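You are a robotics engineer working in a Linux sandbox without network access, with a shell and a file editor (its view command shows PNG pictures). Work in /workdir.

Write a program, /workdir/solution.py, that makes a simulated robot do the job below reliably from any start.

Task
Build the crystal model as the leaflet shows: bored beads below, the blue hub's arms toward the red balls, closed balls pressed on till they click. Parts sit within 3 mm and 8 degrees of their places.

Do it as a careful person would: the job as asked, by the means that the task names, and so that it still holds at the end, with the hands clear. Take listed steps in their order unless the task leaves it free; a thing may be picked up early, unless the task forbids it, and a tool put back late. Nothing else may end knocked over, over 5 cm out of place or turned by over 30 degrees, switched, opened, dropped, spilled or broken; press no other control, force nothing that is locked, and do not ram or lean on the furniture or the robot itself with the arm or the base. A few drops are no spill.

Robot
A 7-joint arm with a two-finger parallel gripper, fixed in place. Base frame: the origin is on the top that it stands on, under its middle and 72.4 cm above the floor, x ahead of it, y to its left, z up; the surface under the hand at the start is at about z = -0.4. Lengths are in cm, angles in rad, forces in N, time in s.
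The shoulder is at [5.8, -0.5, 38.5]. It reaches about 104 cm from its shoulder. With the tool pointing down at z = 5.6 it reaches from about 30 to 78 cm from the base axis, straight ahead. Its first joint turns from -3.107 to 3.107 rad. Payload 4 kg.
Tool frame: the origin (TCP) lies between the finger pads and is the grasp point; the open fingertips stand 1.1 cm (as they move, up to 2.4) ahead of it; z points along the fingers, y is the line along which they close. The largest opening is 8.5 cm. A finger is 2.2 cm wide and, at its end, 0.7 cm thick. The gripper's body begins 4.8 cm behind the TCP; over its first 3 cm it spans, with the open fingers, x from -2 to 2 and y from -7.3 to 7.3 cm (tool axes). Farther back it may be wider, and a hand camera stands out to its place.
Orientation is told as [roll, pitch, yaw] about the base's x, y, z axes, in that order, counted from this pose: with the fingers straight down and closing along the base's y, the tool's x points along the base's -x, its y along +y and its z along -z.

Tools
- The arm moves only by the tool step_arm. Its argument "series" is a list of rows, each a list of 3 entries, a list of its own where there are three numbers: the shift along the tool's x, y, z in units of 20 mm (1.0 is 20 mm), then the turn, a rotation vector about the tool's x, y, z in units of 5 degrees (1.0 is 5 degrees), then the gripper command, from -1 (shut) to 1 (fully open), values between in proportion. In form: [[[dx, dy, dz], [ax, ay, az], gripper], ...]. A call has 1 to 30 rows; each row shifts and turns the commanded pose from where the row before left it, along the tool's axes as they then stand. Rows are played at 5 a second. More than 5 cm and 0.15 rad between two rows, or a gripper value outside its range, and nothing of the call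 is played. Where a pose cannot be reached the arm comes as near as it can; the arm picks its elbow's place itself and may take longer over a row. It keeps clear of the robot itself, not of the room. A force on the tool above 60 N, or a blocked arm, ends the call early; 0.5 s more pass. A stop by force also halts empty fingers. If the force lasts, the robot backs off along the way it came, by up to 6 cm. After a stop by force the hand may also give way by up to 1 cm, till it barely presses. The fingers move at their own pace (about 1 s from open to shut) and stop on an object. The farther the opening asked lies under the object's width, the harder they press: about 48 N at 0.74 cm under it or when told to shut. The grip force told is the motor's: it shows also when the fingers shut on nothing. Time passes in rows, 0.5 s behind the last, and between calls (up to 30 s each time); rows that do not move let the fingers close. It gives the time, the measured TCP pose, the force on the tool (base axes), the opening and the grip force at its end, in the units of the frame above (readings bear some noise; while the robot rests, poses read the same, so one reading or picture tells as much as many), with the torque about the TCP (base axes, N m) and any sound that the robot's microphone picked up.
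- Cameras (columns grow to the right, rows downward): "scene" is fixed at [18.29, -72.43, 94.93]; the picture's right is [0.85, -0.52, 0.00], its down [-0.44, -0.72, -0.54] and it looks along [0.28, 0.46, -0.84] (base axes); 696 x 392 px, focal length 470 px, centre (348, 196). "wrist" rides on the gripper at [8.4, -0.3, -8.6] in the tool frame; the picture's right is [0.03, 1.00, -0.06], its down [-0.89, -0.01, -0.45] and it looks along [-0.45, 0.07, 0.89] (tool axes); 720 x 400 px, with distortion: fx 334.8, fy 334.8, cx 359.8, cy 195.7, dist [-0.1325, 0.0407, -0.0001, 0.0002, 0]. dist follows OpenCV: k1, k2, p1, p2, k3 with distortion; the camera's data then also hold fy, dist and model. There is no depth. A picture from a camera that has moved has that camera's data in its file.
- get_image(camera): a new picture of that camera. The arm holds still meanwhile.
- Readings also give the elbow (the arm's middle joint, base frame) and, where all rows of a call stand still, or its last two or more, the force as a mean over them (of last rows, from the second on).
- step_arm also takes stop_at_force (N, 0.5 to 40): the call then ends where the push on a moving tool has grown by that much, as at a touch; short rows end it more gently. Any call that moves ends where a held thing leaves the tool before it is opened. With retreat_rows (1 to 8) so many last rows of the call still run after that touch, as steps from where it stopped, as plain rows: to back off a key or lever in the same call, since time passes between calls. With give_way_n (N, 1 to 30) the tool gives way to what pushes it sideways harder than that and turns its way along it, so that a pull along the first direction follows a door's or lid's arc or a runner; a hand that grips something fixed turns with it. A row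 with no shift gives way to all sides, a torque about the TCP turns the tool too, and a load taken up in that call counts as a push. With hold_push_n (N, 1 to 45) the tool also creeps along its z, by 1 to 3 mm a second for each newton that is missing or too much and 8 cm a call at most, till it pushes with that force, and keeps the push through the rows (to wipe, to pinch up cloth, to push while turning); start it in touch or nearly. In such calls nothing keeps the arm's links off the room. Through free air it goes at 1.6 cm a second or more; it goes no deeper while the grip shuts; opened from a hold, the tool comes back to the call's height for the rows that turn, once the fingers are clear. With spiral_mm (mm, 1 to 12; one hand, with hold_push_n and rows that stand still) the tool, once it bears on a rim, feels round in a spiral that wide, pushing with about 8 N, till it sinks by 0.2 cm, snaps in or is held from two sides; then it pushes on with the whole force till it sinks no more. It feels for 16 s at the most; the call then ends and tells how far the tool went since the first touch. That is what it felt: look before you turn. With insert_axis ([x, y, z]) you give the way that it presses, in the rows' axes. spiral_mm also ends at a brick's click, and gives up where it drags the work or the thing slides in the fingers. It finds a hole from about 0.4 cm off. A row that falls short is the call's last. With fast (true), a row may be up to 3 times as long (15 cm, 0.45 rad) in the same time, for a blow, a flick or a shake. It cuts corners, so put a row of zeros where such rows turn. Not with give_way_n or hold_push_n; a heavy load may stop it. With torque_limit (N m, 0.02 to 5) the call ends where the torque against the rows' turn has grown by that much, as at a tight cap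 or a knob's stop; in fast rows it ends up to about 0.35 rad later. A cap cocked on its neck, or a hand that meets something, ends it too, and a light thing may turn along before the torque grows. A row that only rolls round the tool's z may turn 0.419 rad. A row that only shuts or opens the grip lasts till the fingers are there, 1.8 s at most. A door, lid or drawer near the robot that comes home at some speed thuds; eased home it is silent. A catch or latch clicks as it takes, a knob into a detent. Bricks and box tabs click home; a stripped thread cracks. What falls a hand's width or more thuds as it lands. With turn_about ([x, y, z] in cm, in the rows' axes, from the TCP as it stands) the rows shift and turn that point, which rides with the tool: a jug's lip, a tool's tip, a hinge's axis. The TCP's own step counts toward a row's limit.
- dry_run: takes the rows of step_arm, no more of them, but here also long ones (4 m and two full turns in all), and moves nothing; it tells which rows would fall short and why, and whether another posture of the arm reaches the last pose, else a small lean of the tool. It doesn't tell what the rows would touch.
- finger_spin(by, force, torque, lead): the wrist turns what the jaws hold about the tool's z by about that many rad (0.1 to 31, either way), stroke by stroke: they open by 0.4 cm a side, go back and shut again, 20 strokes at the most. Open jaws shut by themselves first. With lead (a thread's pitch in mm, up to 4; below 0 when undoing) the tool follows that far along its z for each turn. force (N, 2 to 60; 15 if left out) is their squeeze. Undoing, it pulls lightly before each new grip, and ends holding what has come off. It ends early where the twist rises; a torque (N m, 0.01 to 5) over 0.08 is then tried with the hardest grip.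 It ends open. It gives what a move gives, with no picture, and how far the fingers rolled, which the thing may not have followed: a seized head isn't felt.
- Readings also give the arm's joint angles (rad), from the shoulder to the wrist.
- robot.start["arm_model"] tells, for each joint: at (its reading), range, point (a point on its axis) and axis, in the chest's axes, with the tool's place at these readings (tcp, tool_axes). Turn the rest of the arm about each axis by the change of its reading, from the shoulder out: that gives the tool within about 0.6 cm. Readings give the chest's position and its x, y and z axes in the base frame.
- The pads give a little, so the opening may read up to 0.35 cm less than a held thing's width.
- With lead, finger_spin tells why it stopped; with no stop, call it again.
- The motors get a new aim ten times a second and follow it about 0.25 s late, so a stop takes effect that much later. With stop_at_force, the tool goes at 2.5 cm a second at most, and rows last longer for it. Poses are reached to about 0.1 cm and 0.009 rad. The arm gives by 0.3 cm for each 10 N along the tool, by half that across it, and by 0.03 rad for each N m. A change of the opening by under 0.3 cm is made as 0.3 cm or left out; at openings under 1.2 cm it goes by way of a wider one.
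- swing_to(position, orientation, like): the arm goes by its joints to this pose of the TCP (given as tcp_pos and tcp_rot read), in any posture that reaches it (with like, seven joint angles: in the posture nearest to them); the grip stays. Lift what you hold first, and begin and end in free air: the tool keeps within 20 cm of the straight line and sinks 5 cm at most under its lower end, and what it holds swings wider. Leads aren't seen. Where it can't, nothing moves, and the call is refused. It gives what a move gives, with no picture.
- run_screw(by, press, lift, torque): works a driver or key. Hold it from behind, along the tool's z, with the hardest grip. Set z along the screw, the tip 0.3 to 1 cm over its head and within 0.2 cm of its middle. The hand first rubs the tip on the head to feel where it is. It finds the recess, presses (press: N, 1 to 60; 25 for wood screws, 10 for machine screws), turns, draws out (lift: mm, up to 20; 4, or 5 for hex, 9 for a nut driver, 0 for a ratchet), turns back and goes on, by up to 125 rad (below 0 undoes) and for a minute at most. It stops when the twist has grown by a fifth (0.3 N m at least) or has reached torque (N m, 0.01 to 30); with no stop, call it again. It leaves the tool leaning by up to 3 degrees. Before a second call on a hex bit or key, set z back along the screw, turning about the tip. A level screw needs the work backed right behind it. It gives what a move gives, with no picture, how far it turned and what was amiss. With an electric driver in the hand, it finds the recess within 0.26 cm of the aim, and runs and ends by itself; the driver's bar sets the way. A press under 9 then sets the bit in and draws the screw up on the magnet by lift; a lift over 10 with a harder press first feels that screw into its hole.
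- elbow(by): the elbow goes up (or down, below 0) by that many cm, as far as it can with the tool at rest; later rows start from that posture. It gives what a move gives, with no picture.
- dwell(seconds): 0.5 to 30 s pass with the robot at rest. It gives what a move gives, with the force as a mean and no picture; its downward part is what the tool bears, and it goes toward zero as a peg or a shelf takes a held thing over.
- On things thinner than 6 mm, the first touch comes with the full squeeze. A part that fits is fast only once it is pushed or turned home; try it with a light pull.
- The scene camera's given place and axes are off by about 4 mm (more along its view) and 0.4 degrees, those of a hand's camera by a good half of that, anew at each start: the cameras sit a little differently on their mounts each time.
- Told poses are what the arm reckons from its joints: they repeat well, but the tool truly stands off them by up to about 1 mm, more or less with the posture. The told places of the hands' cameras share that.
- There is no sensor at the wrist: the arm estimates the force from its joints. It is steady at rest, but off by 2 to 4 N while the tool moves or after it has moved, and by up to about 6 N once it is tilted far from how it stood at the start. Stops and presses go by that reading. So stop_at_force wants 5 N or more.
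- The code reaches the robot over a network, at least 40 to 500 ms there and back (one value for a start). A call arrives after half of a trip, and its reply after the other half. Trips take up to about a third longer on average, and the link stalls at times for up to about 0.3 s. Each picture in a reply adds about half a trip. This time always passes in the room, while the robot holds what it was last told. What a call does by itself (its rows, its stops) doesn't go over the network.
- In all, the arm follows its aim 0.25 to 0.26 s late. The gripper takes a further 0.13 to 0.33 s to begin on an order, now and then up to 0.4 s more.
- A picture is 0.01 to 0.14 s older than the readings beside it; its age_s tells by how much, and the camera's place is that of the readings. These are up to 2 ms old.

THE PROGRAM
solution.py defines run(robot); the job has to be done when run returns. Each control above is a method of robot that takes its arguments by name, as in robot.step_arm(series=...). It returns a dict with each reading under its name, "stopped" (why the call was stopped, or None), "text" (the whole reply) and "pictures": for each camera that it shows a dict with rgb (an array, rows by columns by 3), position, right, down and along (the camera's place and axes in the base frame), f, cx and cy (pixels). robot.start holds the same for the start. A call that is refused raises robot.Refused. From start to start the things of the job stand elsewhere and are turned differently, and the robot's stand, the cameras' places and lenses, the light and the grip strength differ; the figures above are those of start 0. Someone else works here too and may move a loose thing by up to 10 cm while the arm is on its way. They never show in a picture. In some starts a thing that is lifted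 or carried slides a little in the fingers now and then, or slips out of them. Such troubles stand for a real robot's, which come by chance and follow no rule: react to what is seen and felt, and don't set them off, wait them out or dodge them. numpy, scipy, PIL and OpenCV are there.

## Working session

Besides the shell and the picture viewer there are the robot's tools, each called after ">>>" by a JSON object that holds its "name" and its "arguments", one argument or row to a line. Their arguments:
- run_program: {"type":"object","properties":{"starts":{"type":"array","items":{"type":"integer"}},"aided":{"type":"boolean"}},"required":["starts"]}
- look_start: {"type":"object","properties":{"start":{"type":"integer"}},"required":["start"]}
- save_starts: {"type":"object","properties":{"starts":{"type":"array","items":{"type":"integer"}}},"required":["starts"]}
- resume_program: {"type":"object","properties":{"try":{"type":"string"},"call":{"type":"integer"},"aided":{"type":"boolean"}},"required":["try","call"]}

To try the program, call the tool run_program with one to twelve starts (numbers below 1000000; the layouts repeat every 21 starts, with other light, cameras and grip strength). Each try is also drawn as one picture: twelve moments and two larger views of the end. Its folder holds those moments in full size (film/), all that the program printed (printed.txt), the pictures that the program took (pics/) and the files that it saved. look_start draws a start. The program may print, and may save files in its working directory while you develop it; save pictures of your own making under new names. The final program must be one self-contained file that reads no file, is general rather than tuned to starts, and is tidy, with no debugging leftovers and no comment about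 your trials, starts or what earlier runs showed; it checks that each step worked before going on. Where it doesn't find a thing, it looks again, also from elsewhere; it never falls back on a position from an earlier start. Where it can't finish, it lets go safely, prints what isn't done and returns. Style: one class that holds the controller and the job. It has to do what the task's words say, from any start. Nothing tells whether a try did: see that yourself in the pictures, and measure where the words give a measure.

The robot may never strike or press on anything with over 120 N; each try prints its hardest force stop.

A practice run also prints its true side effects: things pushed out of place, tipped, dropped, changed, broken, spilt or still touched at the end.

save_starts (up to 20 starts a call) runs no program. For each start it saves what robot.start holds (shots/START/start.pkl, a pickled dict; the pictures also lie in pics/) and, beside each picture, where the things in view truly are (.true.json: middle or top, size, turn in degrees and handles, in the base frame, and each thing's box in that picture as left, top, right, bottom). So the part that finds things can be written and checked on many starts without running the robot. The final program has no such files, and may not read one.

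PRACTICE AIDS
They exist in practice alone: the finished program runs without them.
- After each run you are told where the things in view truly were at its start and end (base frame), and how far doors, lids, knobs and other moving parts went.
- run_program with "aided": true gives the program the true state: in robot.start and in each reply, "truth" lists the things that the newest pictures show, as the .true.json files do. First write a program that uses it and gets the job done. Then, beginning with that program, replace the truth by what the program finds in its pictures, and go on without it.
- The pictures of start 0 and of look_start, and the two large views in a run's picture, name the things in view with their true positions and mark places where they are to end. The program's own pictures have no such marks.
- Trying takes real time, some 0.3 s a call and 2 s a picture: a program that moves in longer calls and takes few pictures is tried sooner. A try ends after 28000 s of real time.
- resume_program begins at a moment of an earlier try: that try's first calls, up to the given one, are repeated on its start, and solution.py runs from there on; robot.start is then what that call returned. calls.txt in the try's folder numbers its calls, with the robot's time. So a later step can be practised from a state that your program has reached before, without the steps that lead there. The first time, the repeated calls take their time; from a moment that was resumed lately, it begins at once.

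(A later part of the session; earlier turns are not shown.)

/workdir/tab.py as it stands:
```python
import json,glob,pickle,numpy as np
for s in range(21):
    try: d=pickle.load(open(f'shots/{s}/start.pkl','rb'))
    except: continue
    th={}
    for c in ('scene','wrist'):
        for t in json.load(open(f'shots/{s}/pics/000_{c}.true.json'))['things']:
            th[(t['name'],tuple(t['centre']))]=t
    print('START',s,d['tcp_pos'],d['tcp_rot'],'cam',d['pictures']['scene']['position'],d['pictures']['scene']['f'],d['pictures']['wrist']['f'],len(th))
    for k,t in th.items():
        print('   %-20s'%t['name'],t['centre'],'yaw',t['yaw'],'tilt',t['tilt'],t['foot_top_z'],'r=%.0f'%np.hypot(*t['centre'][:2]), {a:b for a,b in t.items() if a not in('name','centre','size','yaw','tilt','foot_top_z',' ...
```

View /workdir/v/m0.png

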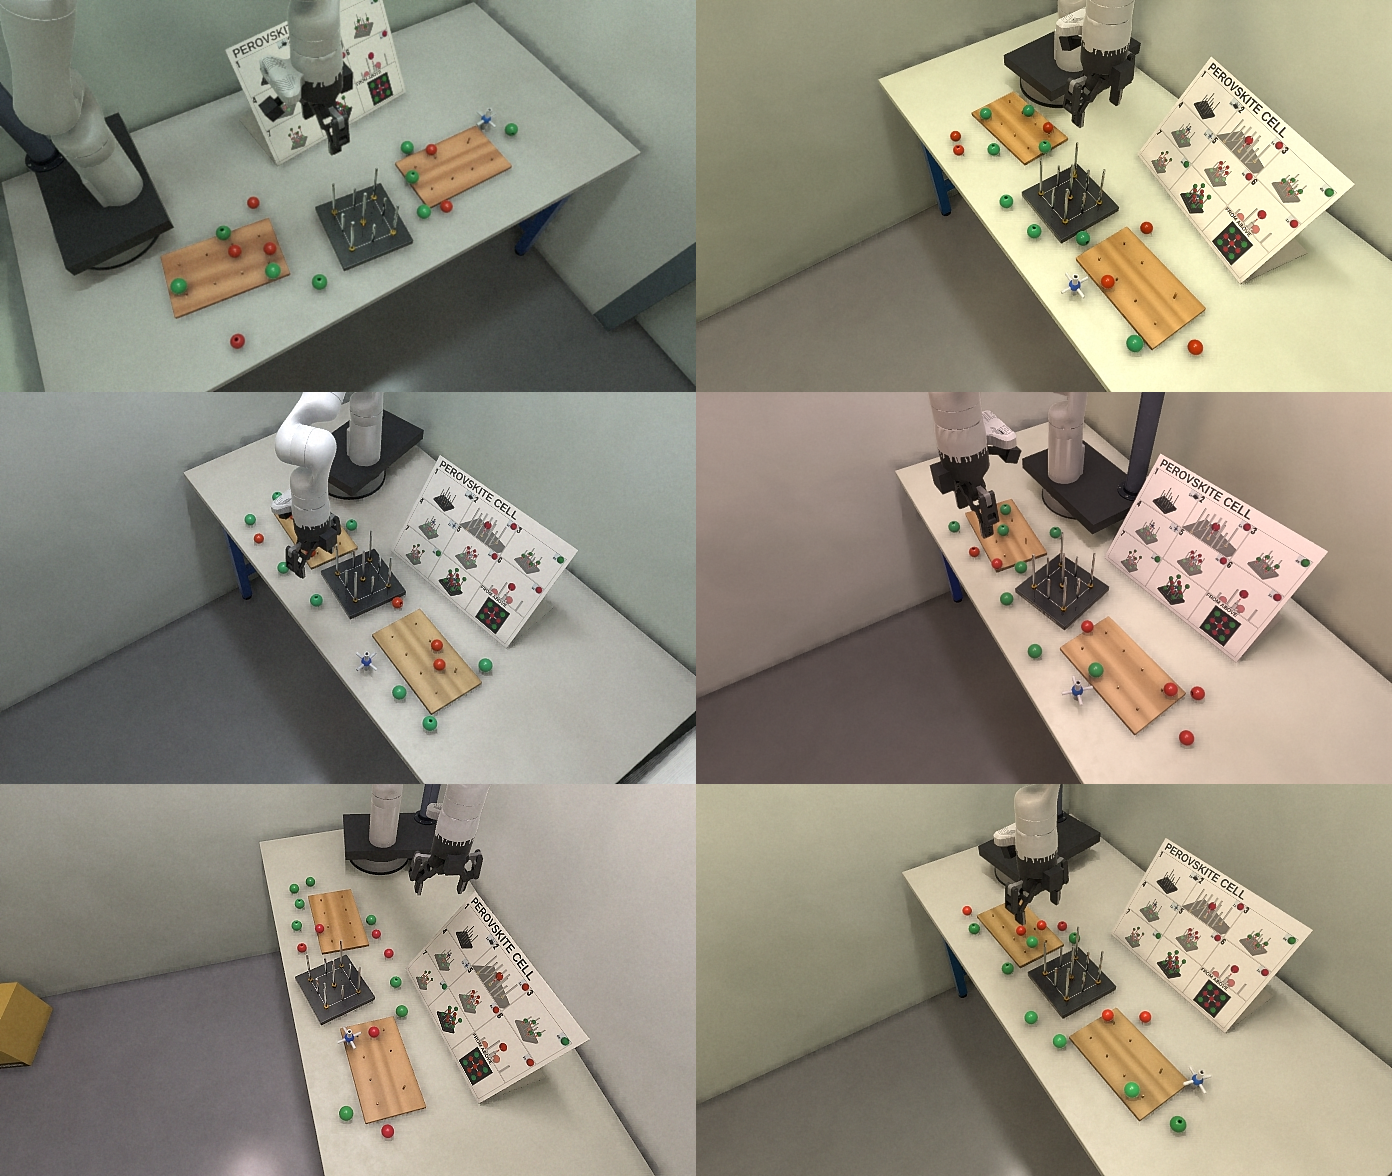

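View /workdir/v/m1.png

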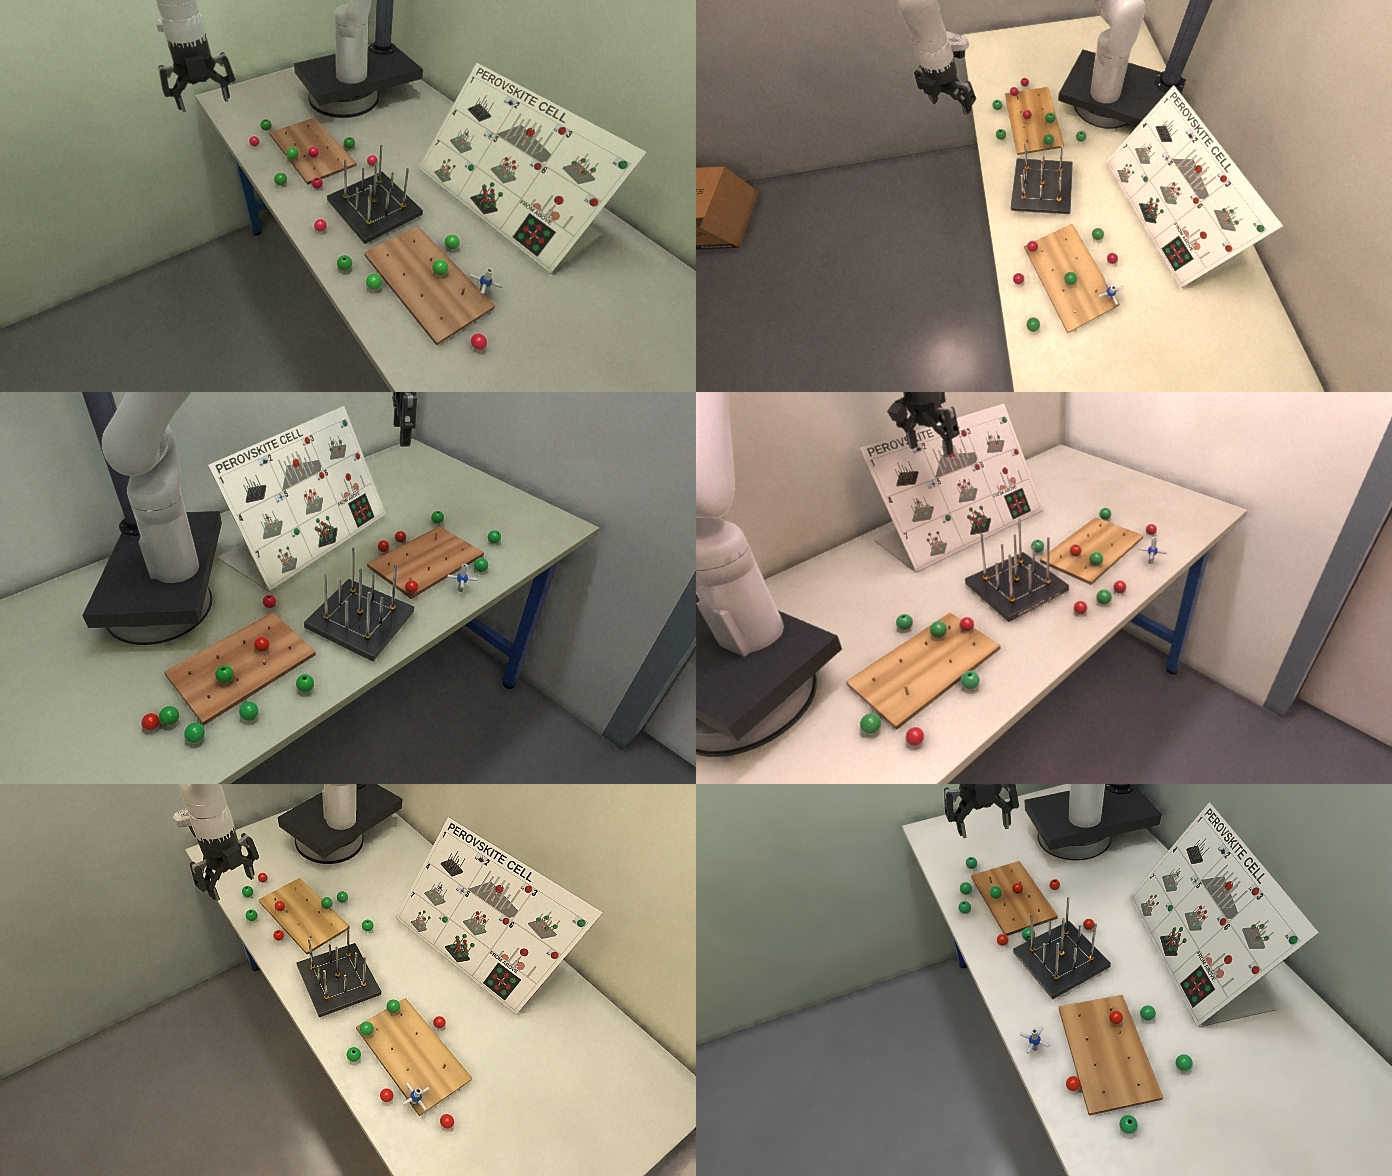

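View /workdir/v/m2.png

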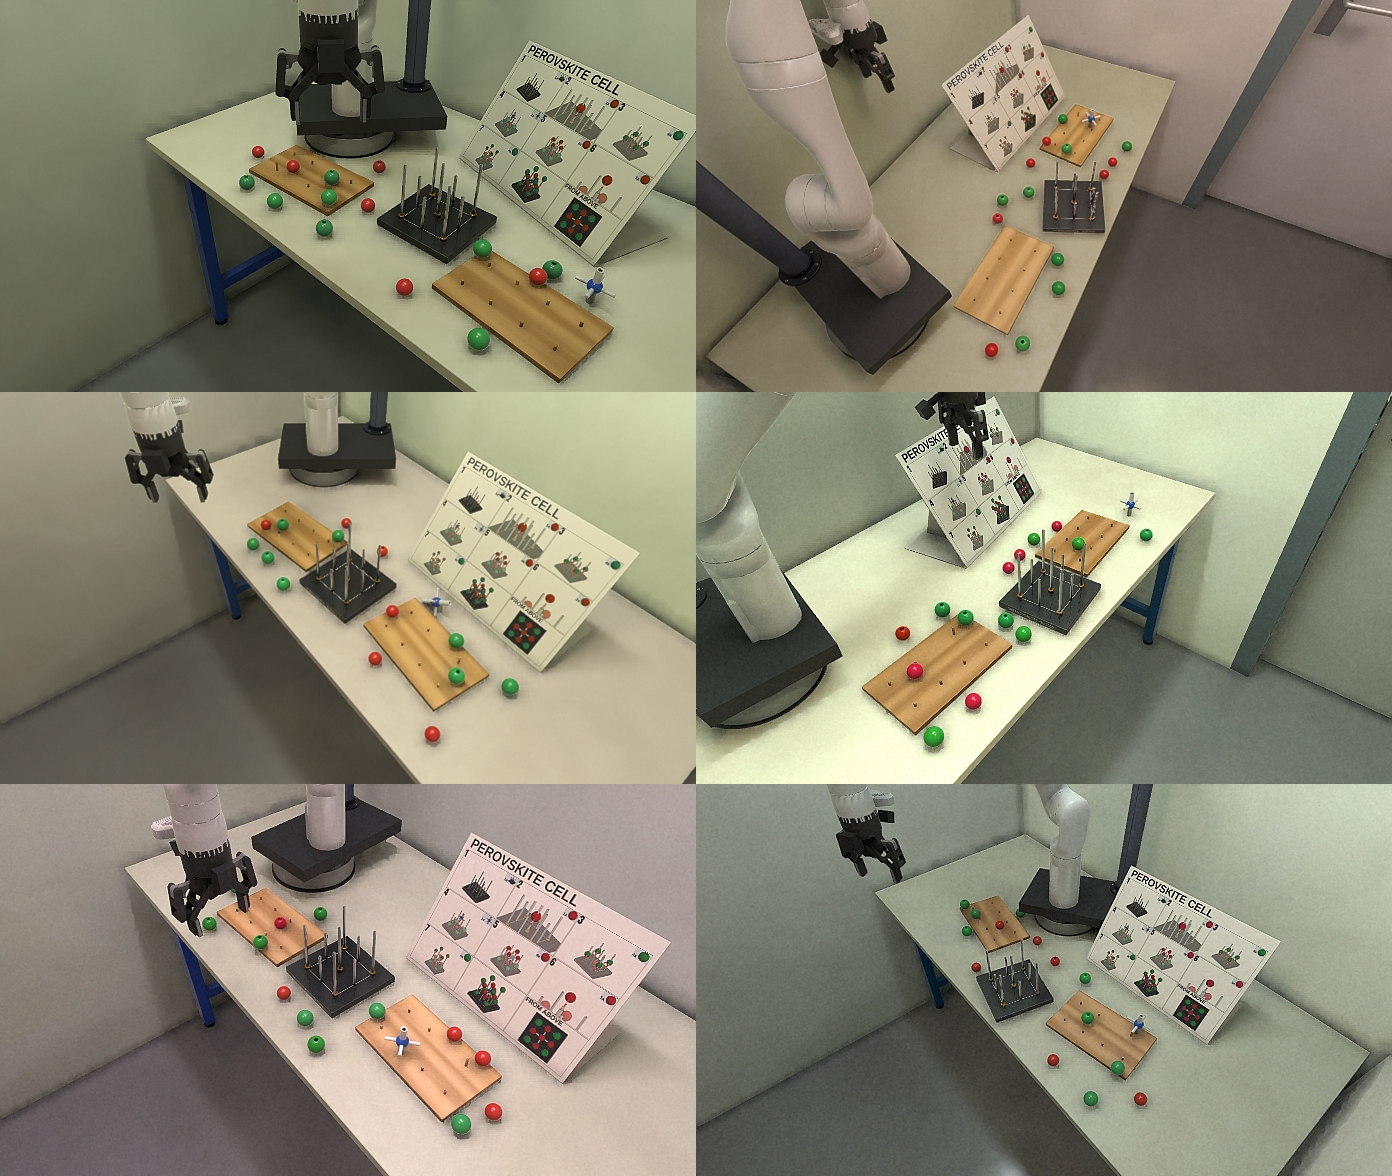

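>>> {"name": "save_starts", "arguments": {
  "starts": [20,21,22,23,24,25,26,27,28,29,30,31,32,33,34,35,36,37,38,39]
}}

```text
shots/20: start.pkl, pics/000_scene.true.json, pics/000_wrist.true.json
shots/21: start.pkl, pics/000_scene.true.json, pics/000_wrist.true.json
shots/22: start.pkl, pics/000_scene.true.json, pics/000_wrist.true.json
shots/23: start.pkl, pics/000_scene.true.json, pics/000_wrist.true.json
shots/24: start.pkl, pics/000_scene.true.json, pics/000_wrist.true.json
shots/25: start.pkl, pics/000_scene.true.json, pics/000_wrist.true.json
shots/26: start.pkl, pics/000_scene.true.json, pics/000_wrist.true.json
shots/27: start.pkl, pics/000_scene.true.json, pics/000_wrist.true.json
shots/28: start.pkl, pics/000_scene.true.json, pics/000_wrist.true.json
shots/29: start.pkl, pics/000_scene.true.json, pics/000_wrist.true.json
shots/30: start.pkl, pics/000_scene.true.json, pics/000_wrist.true.json
shots/31: start.pkl, pics/000_scene.true.json, pics/000_wrist.true.json
shots/32: start.pkl, pics/000_scene.true.json, pics/000_wrist.true.json
shots/33: start.pkl, pics/000_scene.true.json, pics/000_wrist.true.json
shots/34: start.pkl, pics/000_scene.true.json, pics/000_wrist.true.json
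shots/35: start.pkl, pics/000_scene.true.json, pics/000_wrist.true.json
shots/36: start.pkl, pics/000_scene.true.json, pics/000_wrist.true.json
shots/37: start.pkl, pics/000_scene.true.json, pics/000_wrist.true.json
shots/38: start.pkl, pics/000_scene.true.json, pics/000_wrist.true.json
shots/39: start.pkl, pics/000_scene.true.json, pics/000_wrist.true.json
```

```bash
cd /workdir; cat > tab2.py <<'E'
import json,glob,pickle,numpy as np,os
for s in sorted(int(x) for x in os.listdir('shots')):
    try: d=pickle.load(open(f'shots/{s}/start.pkl','rb'))
    except: continue
    th={}
    for c in ('scene','wrist'):
        for t in json.load(open(f'shots/{s}/pics/000_{c}.true.json'))['things']:
            th[(t['name'],tuple(t['centre']))]=t
    b=[t for t in th.values() if 'base' in t['name']][0]
    parts=[t for t in th.values() if t['name'].split()[0] in('red','green','blue')]
    print('S',s,'n',len(parts),'base',b['centre'],b['yaw'],'| tilted',[(t['name'],t['tilt'],round(np.hypot(*t['centre'][:2]))) for t in parts if t['tilt']>2],'| far',[(t['name'],round(np.hypot(*t['centre'][:2]))) for t in parts if np.hypot(*t['centre'][:2])>80],'| near',[round(np.hypot(*t['centre'][:2])) for t in parts if np.hypot(*t['centre'][:2])<26])
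E
python3 tab2.py
```

```text
S 0 n 15 base [48.7, -30.7, 6.8] 172.0 | tilted [('green bead', 90, 100)] | far [('green bead', 100), ('blue hub', 94)] | near [25]
S 1 n 15 base [37.0, -28.3, 6.4] -6.0 | tilted [('green ball', 102, 58)] | far [('green ball', 83), ('red ball', 86)] | near [18, 23]
S 2 n 13 base [31.6, -31.1, 6.6] -21.0 | tilted [('red ball', 61, 39), ('red ball', 124, 53)] | far [('green bead', 86)] | near [25, 24]
S 3 n 15 base [26.5, 28.6, 7.1] 102.0 | tilted [('green ball', 3, 62), ('red ball', 102, 71)] | far [] | near [20, 24]
S 4 n 15 base [59.3, -18.1, 6.4] 26.0 | tilted [('green bead', 90, 35)] | far [('green ball', 96), ('red ball', 99)] | near []
S 5 n 15 base [45.7, -23.4, 6.8] -9.0 | tilted [] | far [('green bead', 95), ('blue hub', 88), ('green ball', 85)] | near []
S 6 n 15 base [48.7, -14.3, 6.3] -173.0 | tilted [('green bead', 126, 44)] | far [('red ball', 90)] | near []
S 7 n 15 base [39.0, -6.8, 7.0] -71.0 | tilted [('green bead', 3, 21)] | far [] | near [18, 21]
S 8 n 15 base [43.7, -7.2, 7.1] -127.0 | tilted [('green bead', 108, 31), ('green ball', 145, 82)] | far [('green ball', 82)] | near [24]
S 9 n 15 base [49.2, -27.1, 6.4] -24.0 | tilted [] | far [('green bead', 94), ('blue hub', 89), ('red ball', 98)] | near [25]
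S 10 n 15 base [42.6, -36.3, 6.4] 158.0 | tilted [] | far [('blue hub', 90), ('red ball', 96), ('red ball', 88)] | near []
S 11 n 15 base [44.6, -22.6, 7.1] 13.0 | tilted [('green bead', 72, 45)] | far [('green bead', 90), ('green ball', 80), ('red ball', 82)] | near [25]
S 12 n 15 base [38.5, 14.2, 6.9] -139.0 | tilted [] | far [] | near [24, 19, 24, 23]
S 13 n 15 base [52.8, -17.0, 7.0] -52.0 | tilted [('red ball', 71, 70)] | far [('blue hub', 82), ('green ball', 84)] | near []
S 14 n 15 base [53.0, 6.9, 7.0] 41.0 | tilted [('blue hub', 61, 66)] | far [('green bead', 85), ('green ball', 91), ('red ball', 94)] | near []
S 15 n 15 base [55.1, -21.5, 6.8] -73.0 | tilted [] | far [('green bead', 92), ('blue hub', 96)] | near []
S 16 n 13 base [36.0, -23.6, 6.4] -6.0 | tilted [] | far [('green ball', 83), ('red ball', 83)] | near [22]
S 18 n 15 base [38.5, -5.0, 7.0] -47.0 | tilted [] | far [] | near [25, 16, 18, 24]
S 19 n 14 base [48.5, -7.8, 6.5] 22.0 | tilted [] | far [('red ball', 86)] | near []
S 20 n 15 base [41.1, -23.3, 6.3] 98.0 | tilted [] | far [('green bead', 84), ('blue hub', 86)] | near []
S 21 n 15 base [48.7, -30.7, 6.8] 172.0 | tilted [('green bead', 90, 100)] | far [('green bead', 100), ('blue hub', 94)] | near [25]
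S 22 n 15 base [37.0, -28.3, 6.4] -6.0 | tilted [('green ball', 102, 58)] | far [('green ball', 83), ('red ball', 86)] | near [18, 23]
S 23 n 15 base [31.6, -31.1, 6.6] -21.0 | tilted [('red ball', 61, 39), ('red ball', 124, 53)] | far [('green bead', 86)] | near [25, 24]
S 24 n 15 base [26.5, 28.6, 7.1] 102.0 | tilted [('green ball', 3, 62), ('red ball', 102, 71)] | far [] | near [20, 24]
S 25 n 15 base [59.3, -18.1, 6.4] 26.0 | tilted [('green bead', 90, 35)] | far [('green ball', 96), ('red ball', 99)] | near []
S 26 n 15 base [45.7, -23.4, 6.8] -9.0 | tilted [] | far [('green bead', 95), ('blue hub', 88), ('green ball', 85)] | near []
S 27 n 15 base [48.7, -14.3, 6.3] -173.0 | tilted [('green bead', 126, 44)] | far [('red ball', 90)] | near []
S 28 n 15 base [39.0, -6.8, 7.0] -71.0 | tilted [('green bead', 3, 21)] | far [] | near [18, 21]
S 29 n 15 base [43.7, -7.2, 7.1] -127.0 | tilted [('green bead', 108, 31), ('green ball', 145, 82)] | far [('green ball', 82)] | near [24]
S 30 n 15 base [49.2, -27.1, 6.4] -24.0 | tilted [] | far [('green bead', 94), ('blue hub', 89), ('red ball', 98)] | near [25]
S 31 n 15 base [42.6, -36.3, 6.4] 158.0 | tilted [] | far [('blue hub', 90), ('red ball', 96), ('red ball', 88)] | near []
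S 32 n 15 base [44.6, -22.6, 7.1] 13.0 | tilted [('green bead', 72, 45)] | far [('green bead', 90), ('green ball', 80), ('red ball', 82)] | near [25]
S 33 n 15 base [38.5, 14.2, 6.9] -139.0 | tilted [] | far [] | near [24, 19, 24, 23]
S 34 n 15 base [52.8, -17.0, 7.0] -52.0 | tilted [('red ball', 71, 70)] | far [('blue hub', 82), ('green ball', 84)] | near []
S 35 n 15 base [53.0, 6.9, 7.0] 41.0 | tilted [('blue hub', 61, 66)] | far [('green bead', 85), ('green ball', 91), ('red ball', 94)] | near []
S 36 n 15 base [55.1, -21.5, 6.8] -73.0 | tilted [] | far [('green bead', 92), ('blue hub', 96)] | near []
S 37 n 14 base [36.0, -23.6, 6.4] -6.0 | tilted [] | far [('green ball', 83), ('red ball', 83)] | near [22, 23, 25]
S 38 n 15 base [27.9, 34.9, 6.7] 91.0 | tilted [('green ball', 3, 57), ('red ball', 71, 41)] | far [('green ball', 85)] | near [24]
S 39 n 15 base [38.5, -5.0, 7.0] -47.0 | tilted [] | far [] | near [25, 16, 18, 24]
```

```bash
cd /workdir; python3 - <<'E'
import pickle,numpy as np
d=pickle.load(open('shots/0/start.pkl','rb'))
p=d['pictures']['scene']
def bp(u,v,z):
    r=p['along']+p['right']*(u-p['cx'])/p['f']+p['down']*(v-p['cy'])/p['f']
    return p['position']+r*(z-p['position'][2])/r[2]
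for uv in [(276,164),(403,108),(639,153),(474,2),(3,182),(225,392),(175,318),(289,275),(276,221),(163,256)]: print(uv,bp(*uv,-0.4).round(1))
for z in (20,25,28,30): print(z,bp(226,50,z).round(1))
for uv in [(67,272),(172,228),(121,114),(38,165)]: print(uv,bp(*uv,10).round(1))
E
cat > solution.py <<'E'
import numpy as np, time, os, pickle
from scipy.spatial.transform import Rotation as Rot
R0=np.diag([-1.,1,-1])
def Rof(r): return Rot.from_euler('xyz',r).as_matrix()@R0
def rpy(R): return Rot.from_matrix(R@R0).as_euler('xyz')
class C:
    def __init__(s,robot):
        s.r=robot; s.last=robot.start; s.g=1.0
    def pose(s): return np.array(s.last['tcp_pos']),Rof(s.last['tcp_rot'])
    def move(s,p,R,**kw):
        p0,Ra=s.pose(); p=np.array(p,float)
        rv=Rot.from_matrix(Ra.T@R).as_rotvec()
        n=int(max(1,np.ceil(np.linalg.norm(p-p0)/3),np.ceil(np.linalg.norm(rv)/0.12)))
        rows=[];Rc=Ra
        for i in range(n):
            rows.append([list(Rc.T@(p-p0)/n/2),list(np.degrees(rv)/n/5),s.g]); Rc=Rc@Rot.from_rotvec(rv/n).as_matrix()
        for k in range(0,n,30):
            t=time.time()
            s.last=s.r.step_arm(series=rows[k:k+30],**kw)
            print('move',round(time.time()-t,2),s.last['text'],list(s.last['pictures']))
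    def look(s,cam='wrist'):
        t=time.time()
        s.last=s.r.get_image(camera=cam); print('img',round(time.time()-t,2),list(s.last.keys()))
def run(robot):
    print(os.getcwd(),os.listdir('.'),os.path.exists('/workdir/tab.py'),dir(robot))
    c=C(robot)
    print(robot.dry_run(series=[[[-30,0,0],[0,0,0],1]]))
    c.move([46,-22,35],Rof([0,0,0]))
    c.move([46,-14,35],Rof([0,0,1.4]))
    c.look()
    c.move([46,-8,28],Rof([0,-0.3,1.4]))
    c.look()
    c.move([56,-10,28],Rof([0,-0.3,1.4]))
    c.look()
    c.move([50,-12,19],Rof([0,-0.3,1.4]))
    c.look()
    c.move([50,-20,30],Rof([0,0,1.4]))
    c.move([52,-31,20],Rof([0,0,0]))
    c.look()
    c.move([46,-31,20],Rof([0,-0.4,0]))
    c.look()
    c.move([34,-37.7,20],Rof([0,0,0]))
    c.move([34,-37.7,7],Rof([0,0,0]))
    c.look()
    c.move([34,-37.7,20],Rof([0,0,0]))
    c.move([60,-25,25],Rof([0,0,0]))
    c.move([85,-24,14],Rof([0,-0.7,0]))
    c.look()
    c.move([89,-25,10],Rof([0,-0.9,-0.2]))
    c.look()
    print(c.last)
E
```

```text
(276, 164) [39.3 -3.3 -0.4]
(403, 108) [77.3 -4.4 -0.4]
(639, 153) [119.9 -48.3  -0.4]
(474, 2) [123.7  21.7  -0.4]
(3, 182) [-20.3  26.6  -0.4]
(225, 392) [  6.8 -46.3  -0.4]
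(175, 318) [  3.8 -27.7  -0.4]
(289, 275) [ 28.2 -31.5  -0.4]
(276, 221) [ 31.9 -18.   -0.4]
(163, 256) [  6.4 -12.9  -0.4]
20 [39.7 17.8 20. ]
25 [38.2 11.8 25. ]
28 [37.4  8.2 28. ]
30 [36.8  5.8 30. ]
(67, 272) [ -9.4 -13.   10. ]
(172, 228) [ 11.4 -14.3  10. ]
(121, 114) [11.8 22.  10. ]
(38, 165) [-8.6 16.6 10. ]
```

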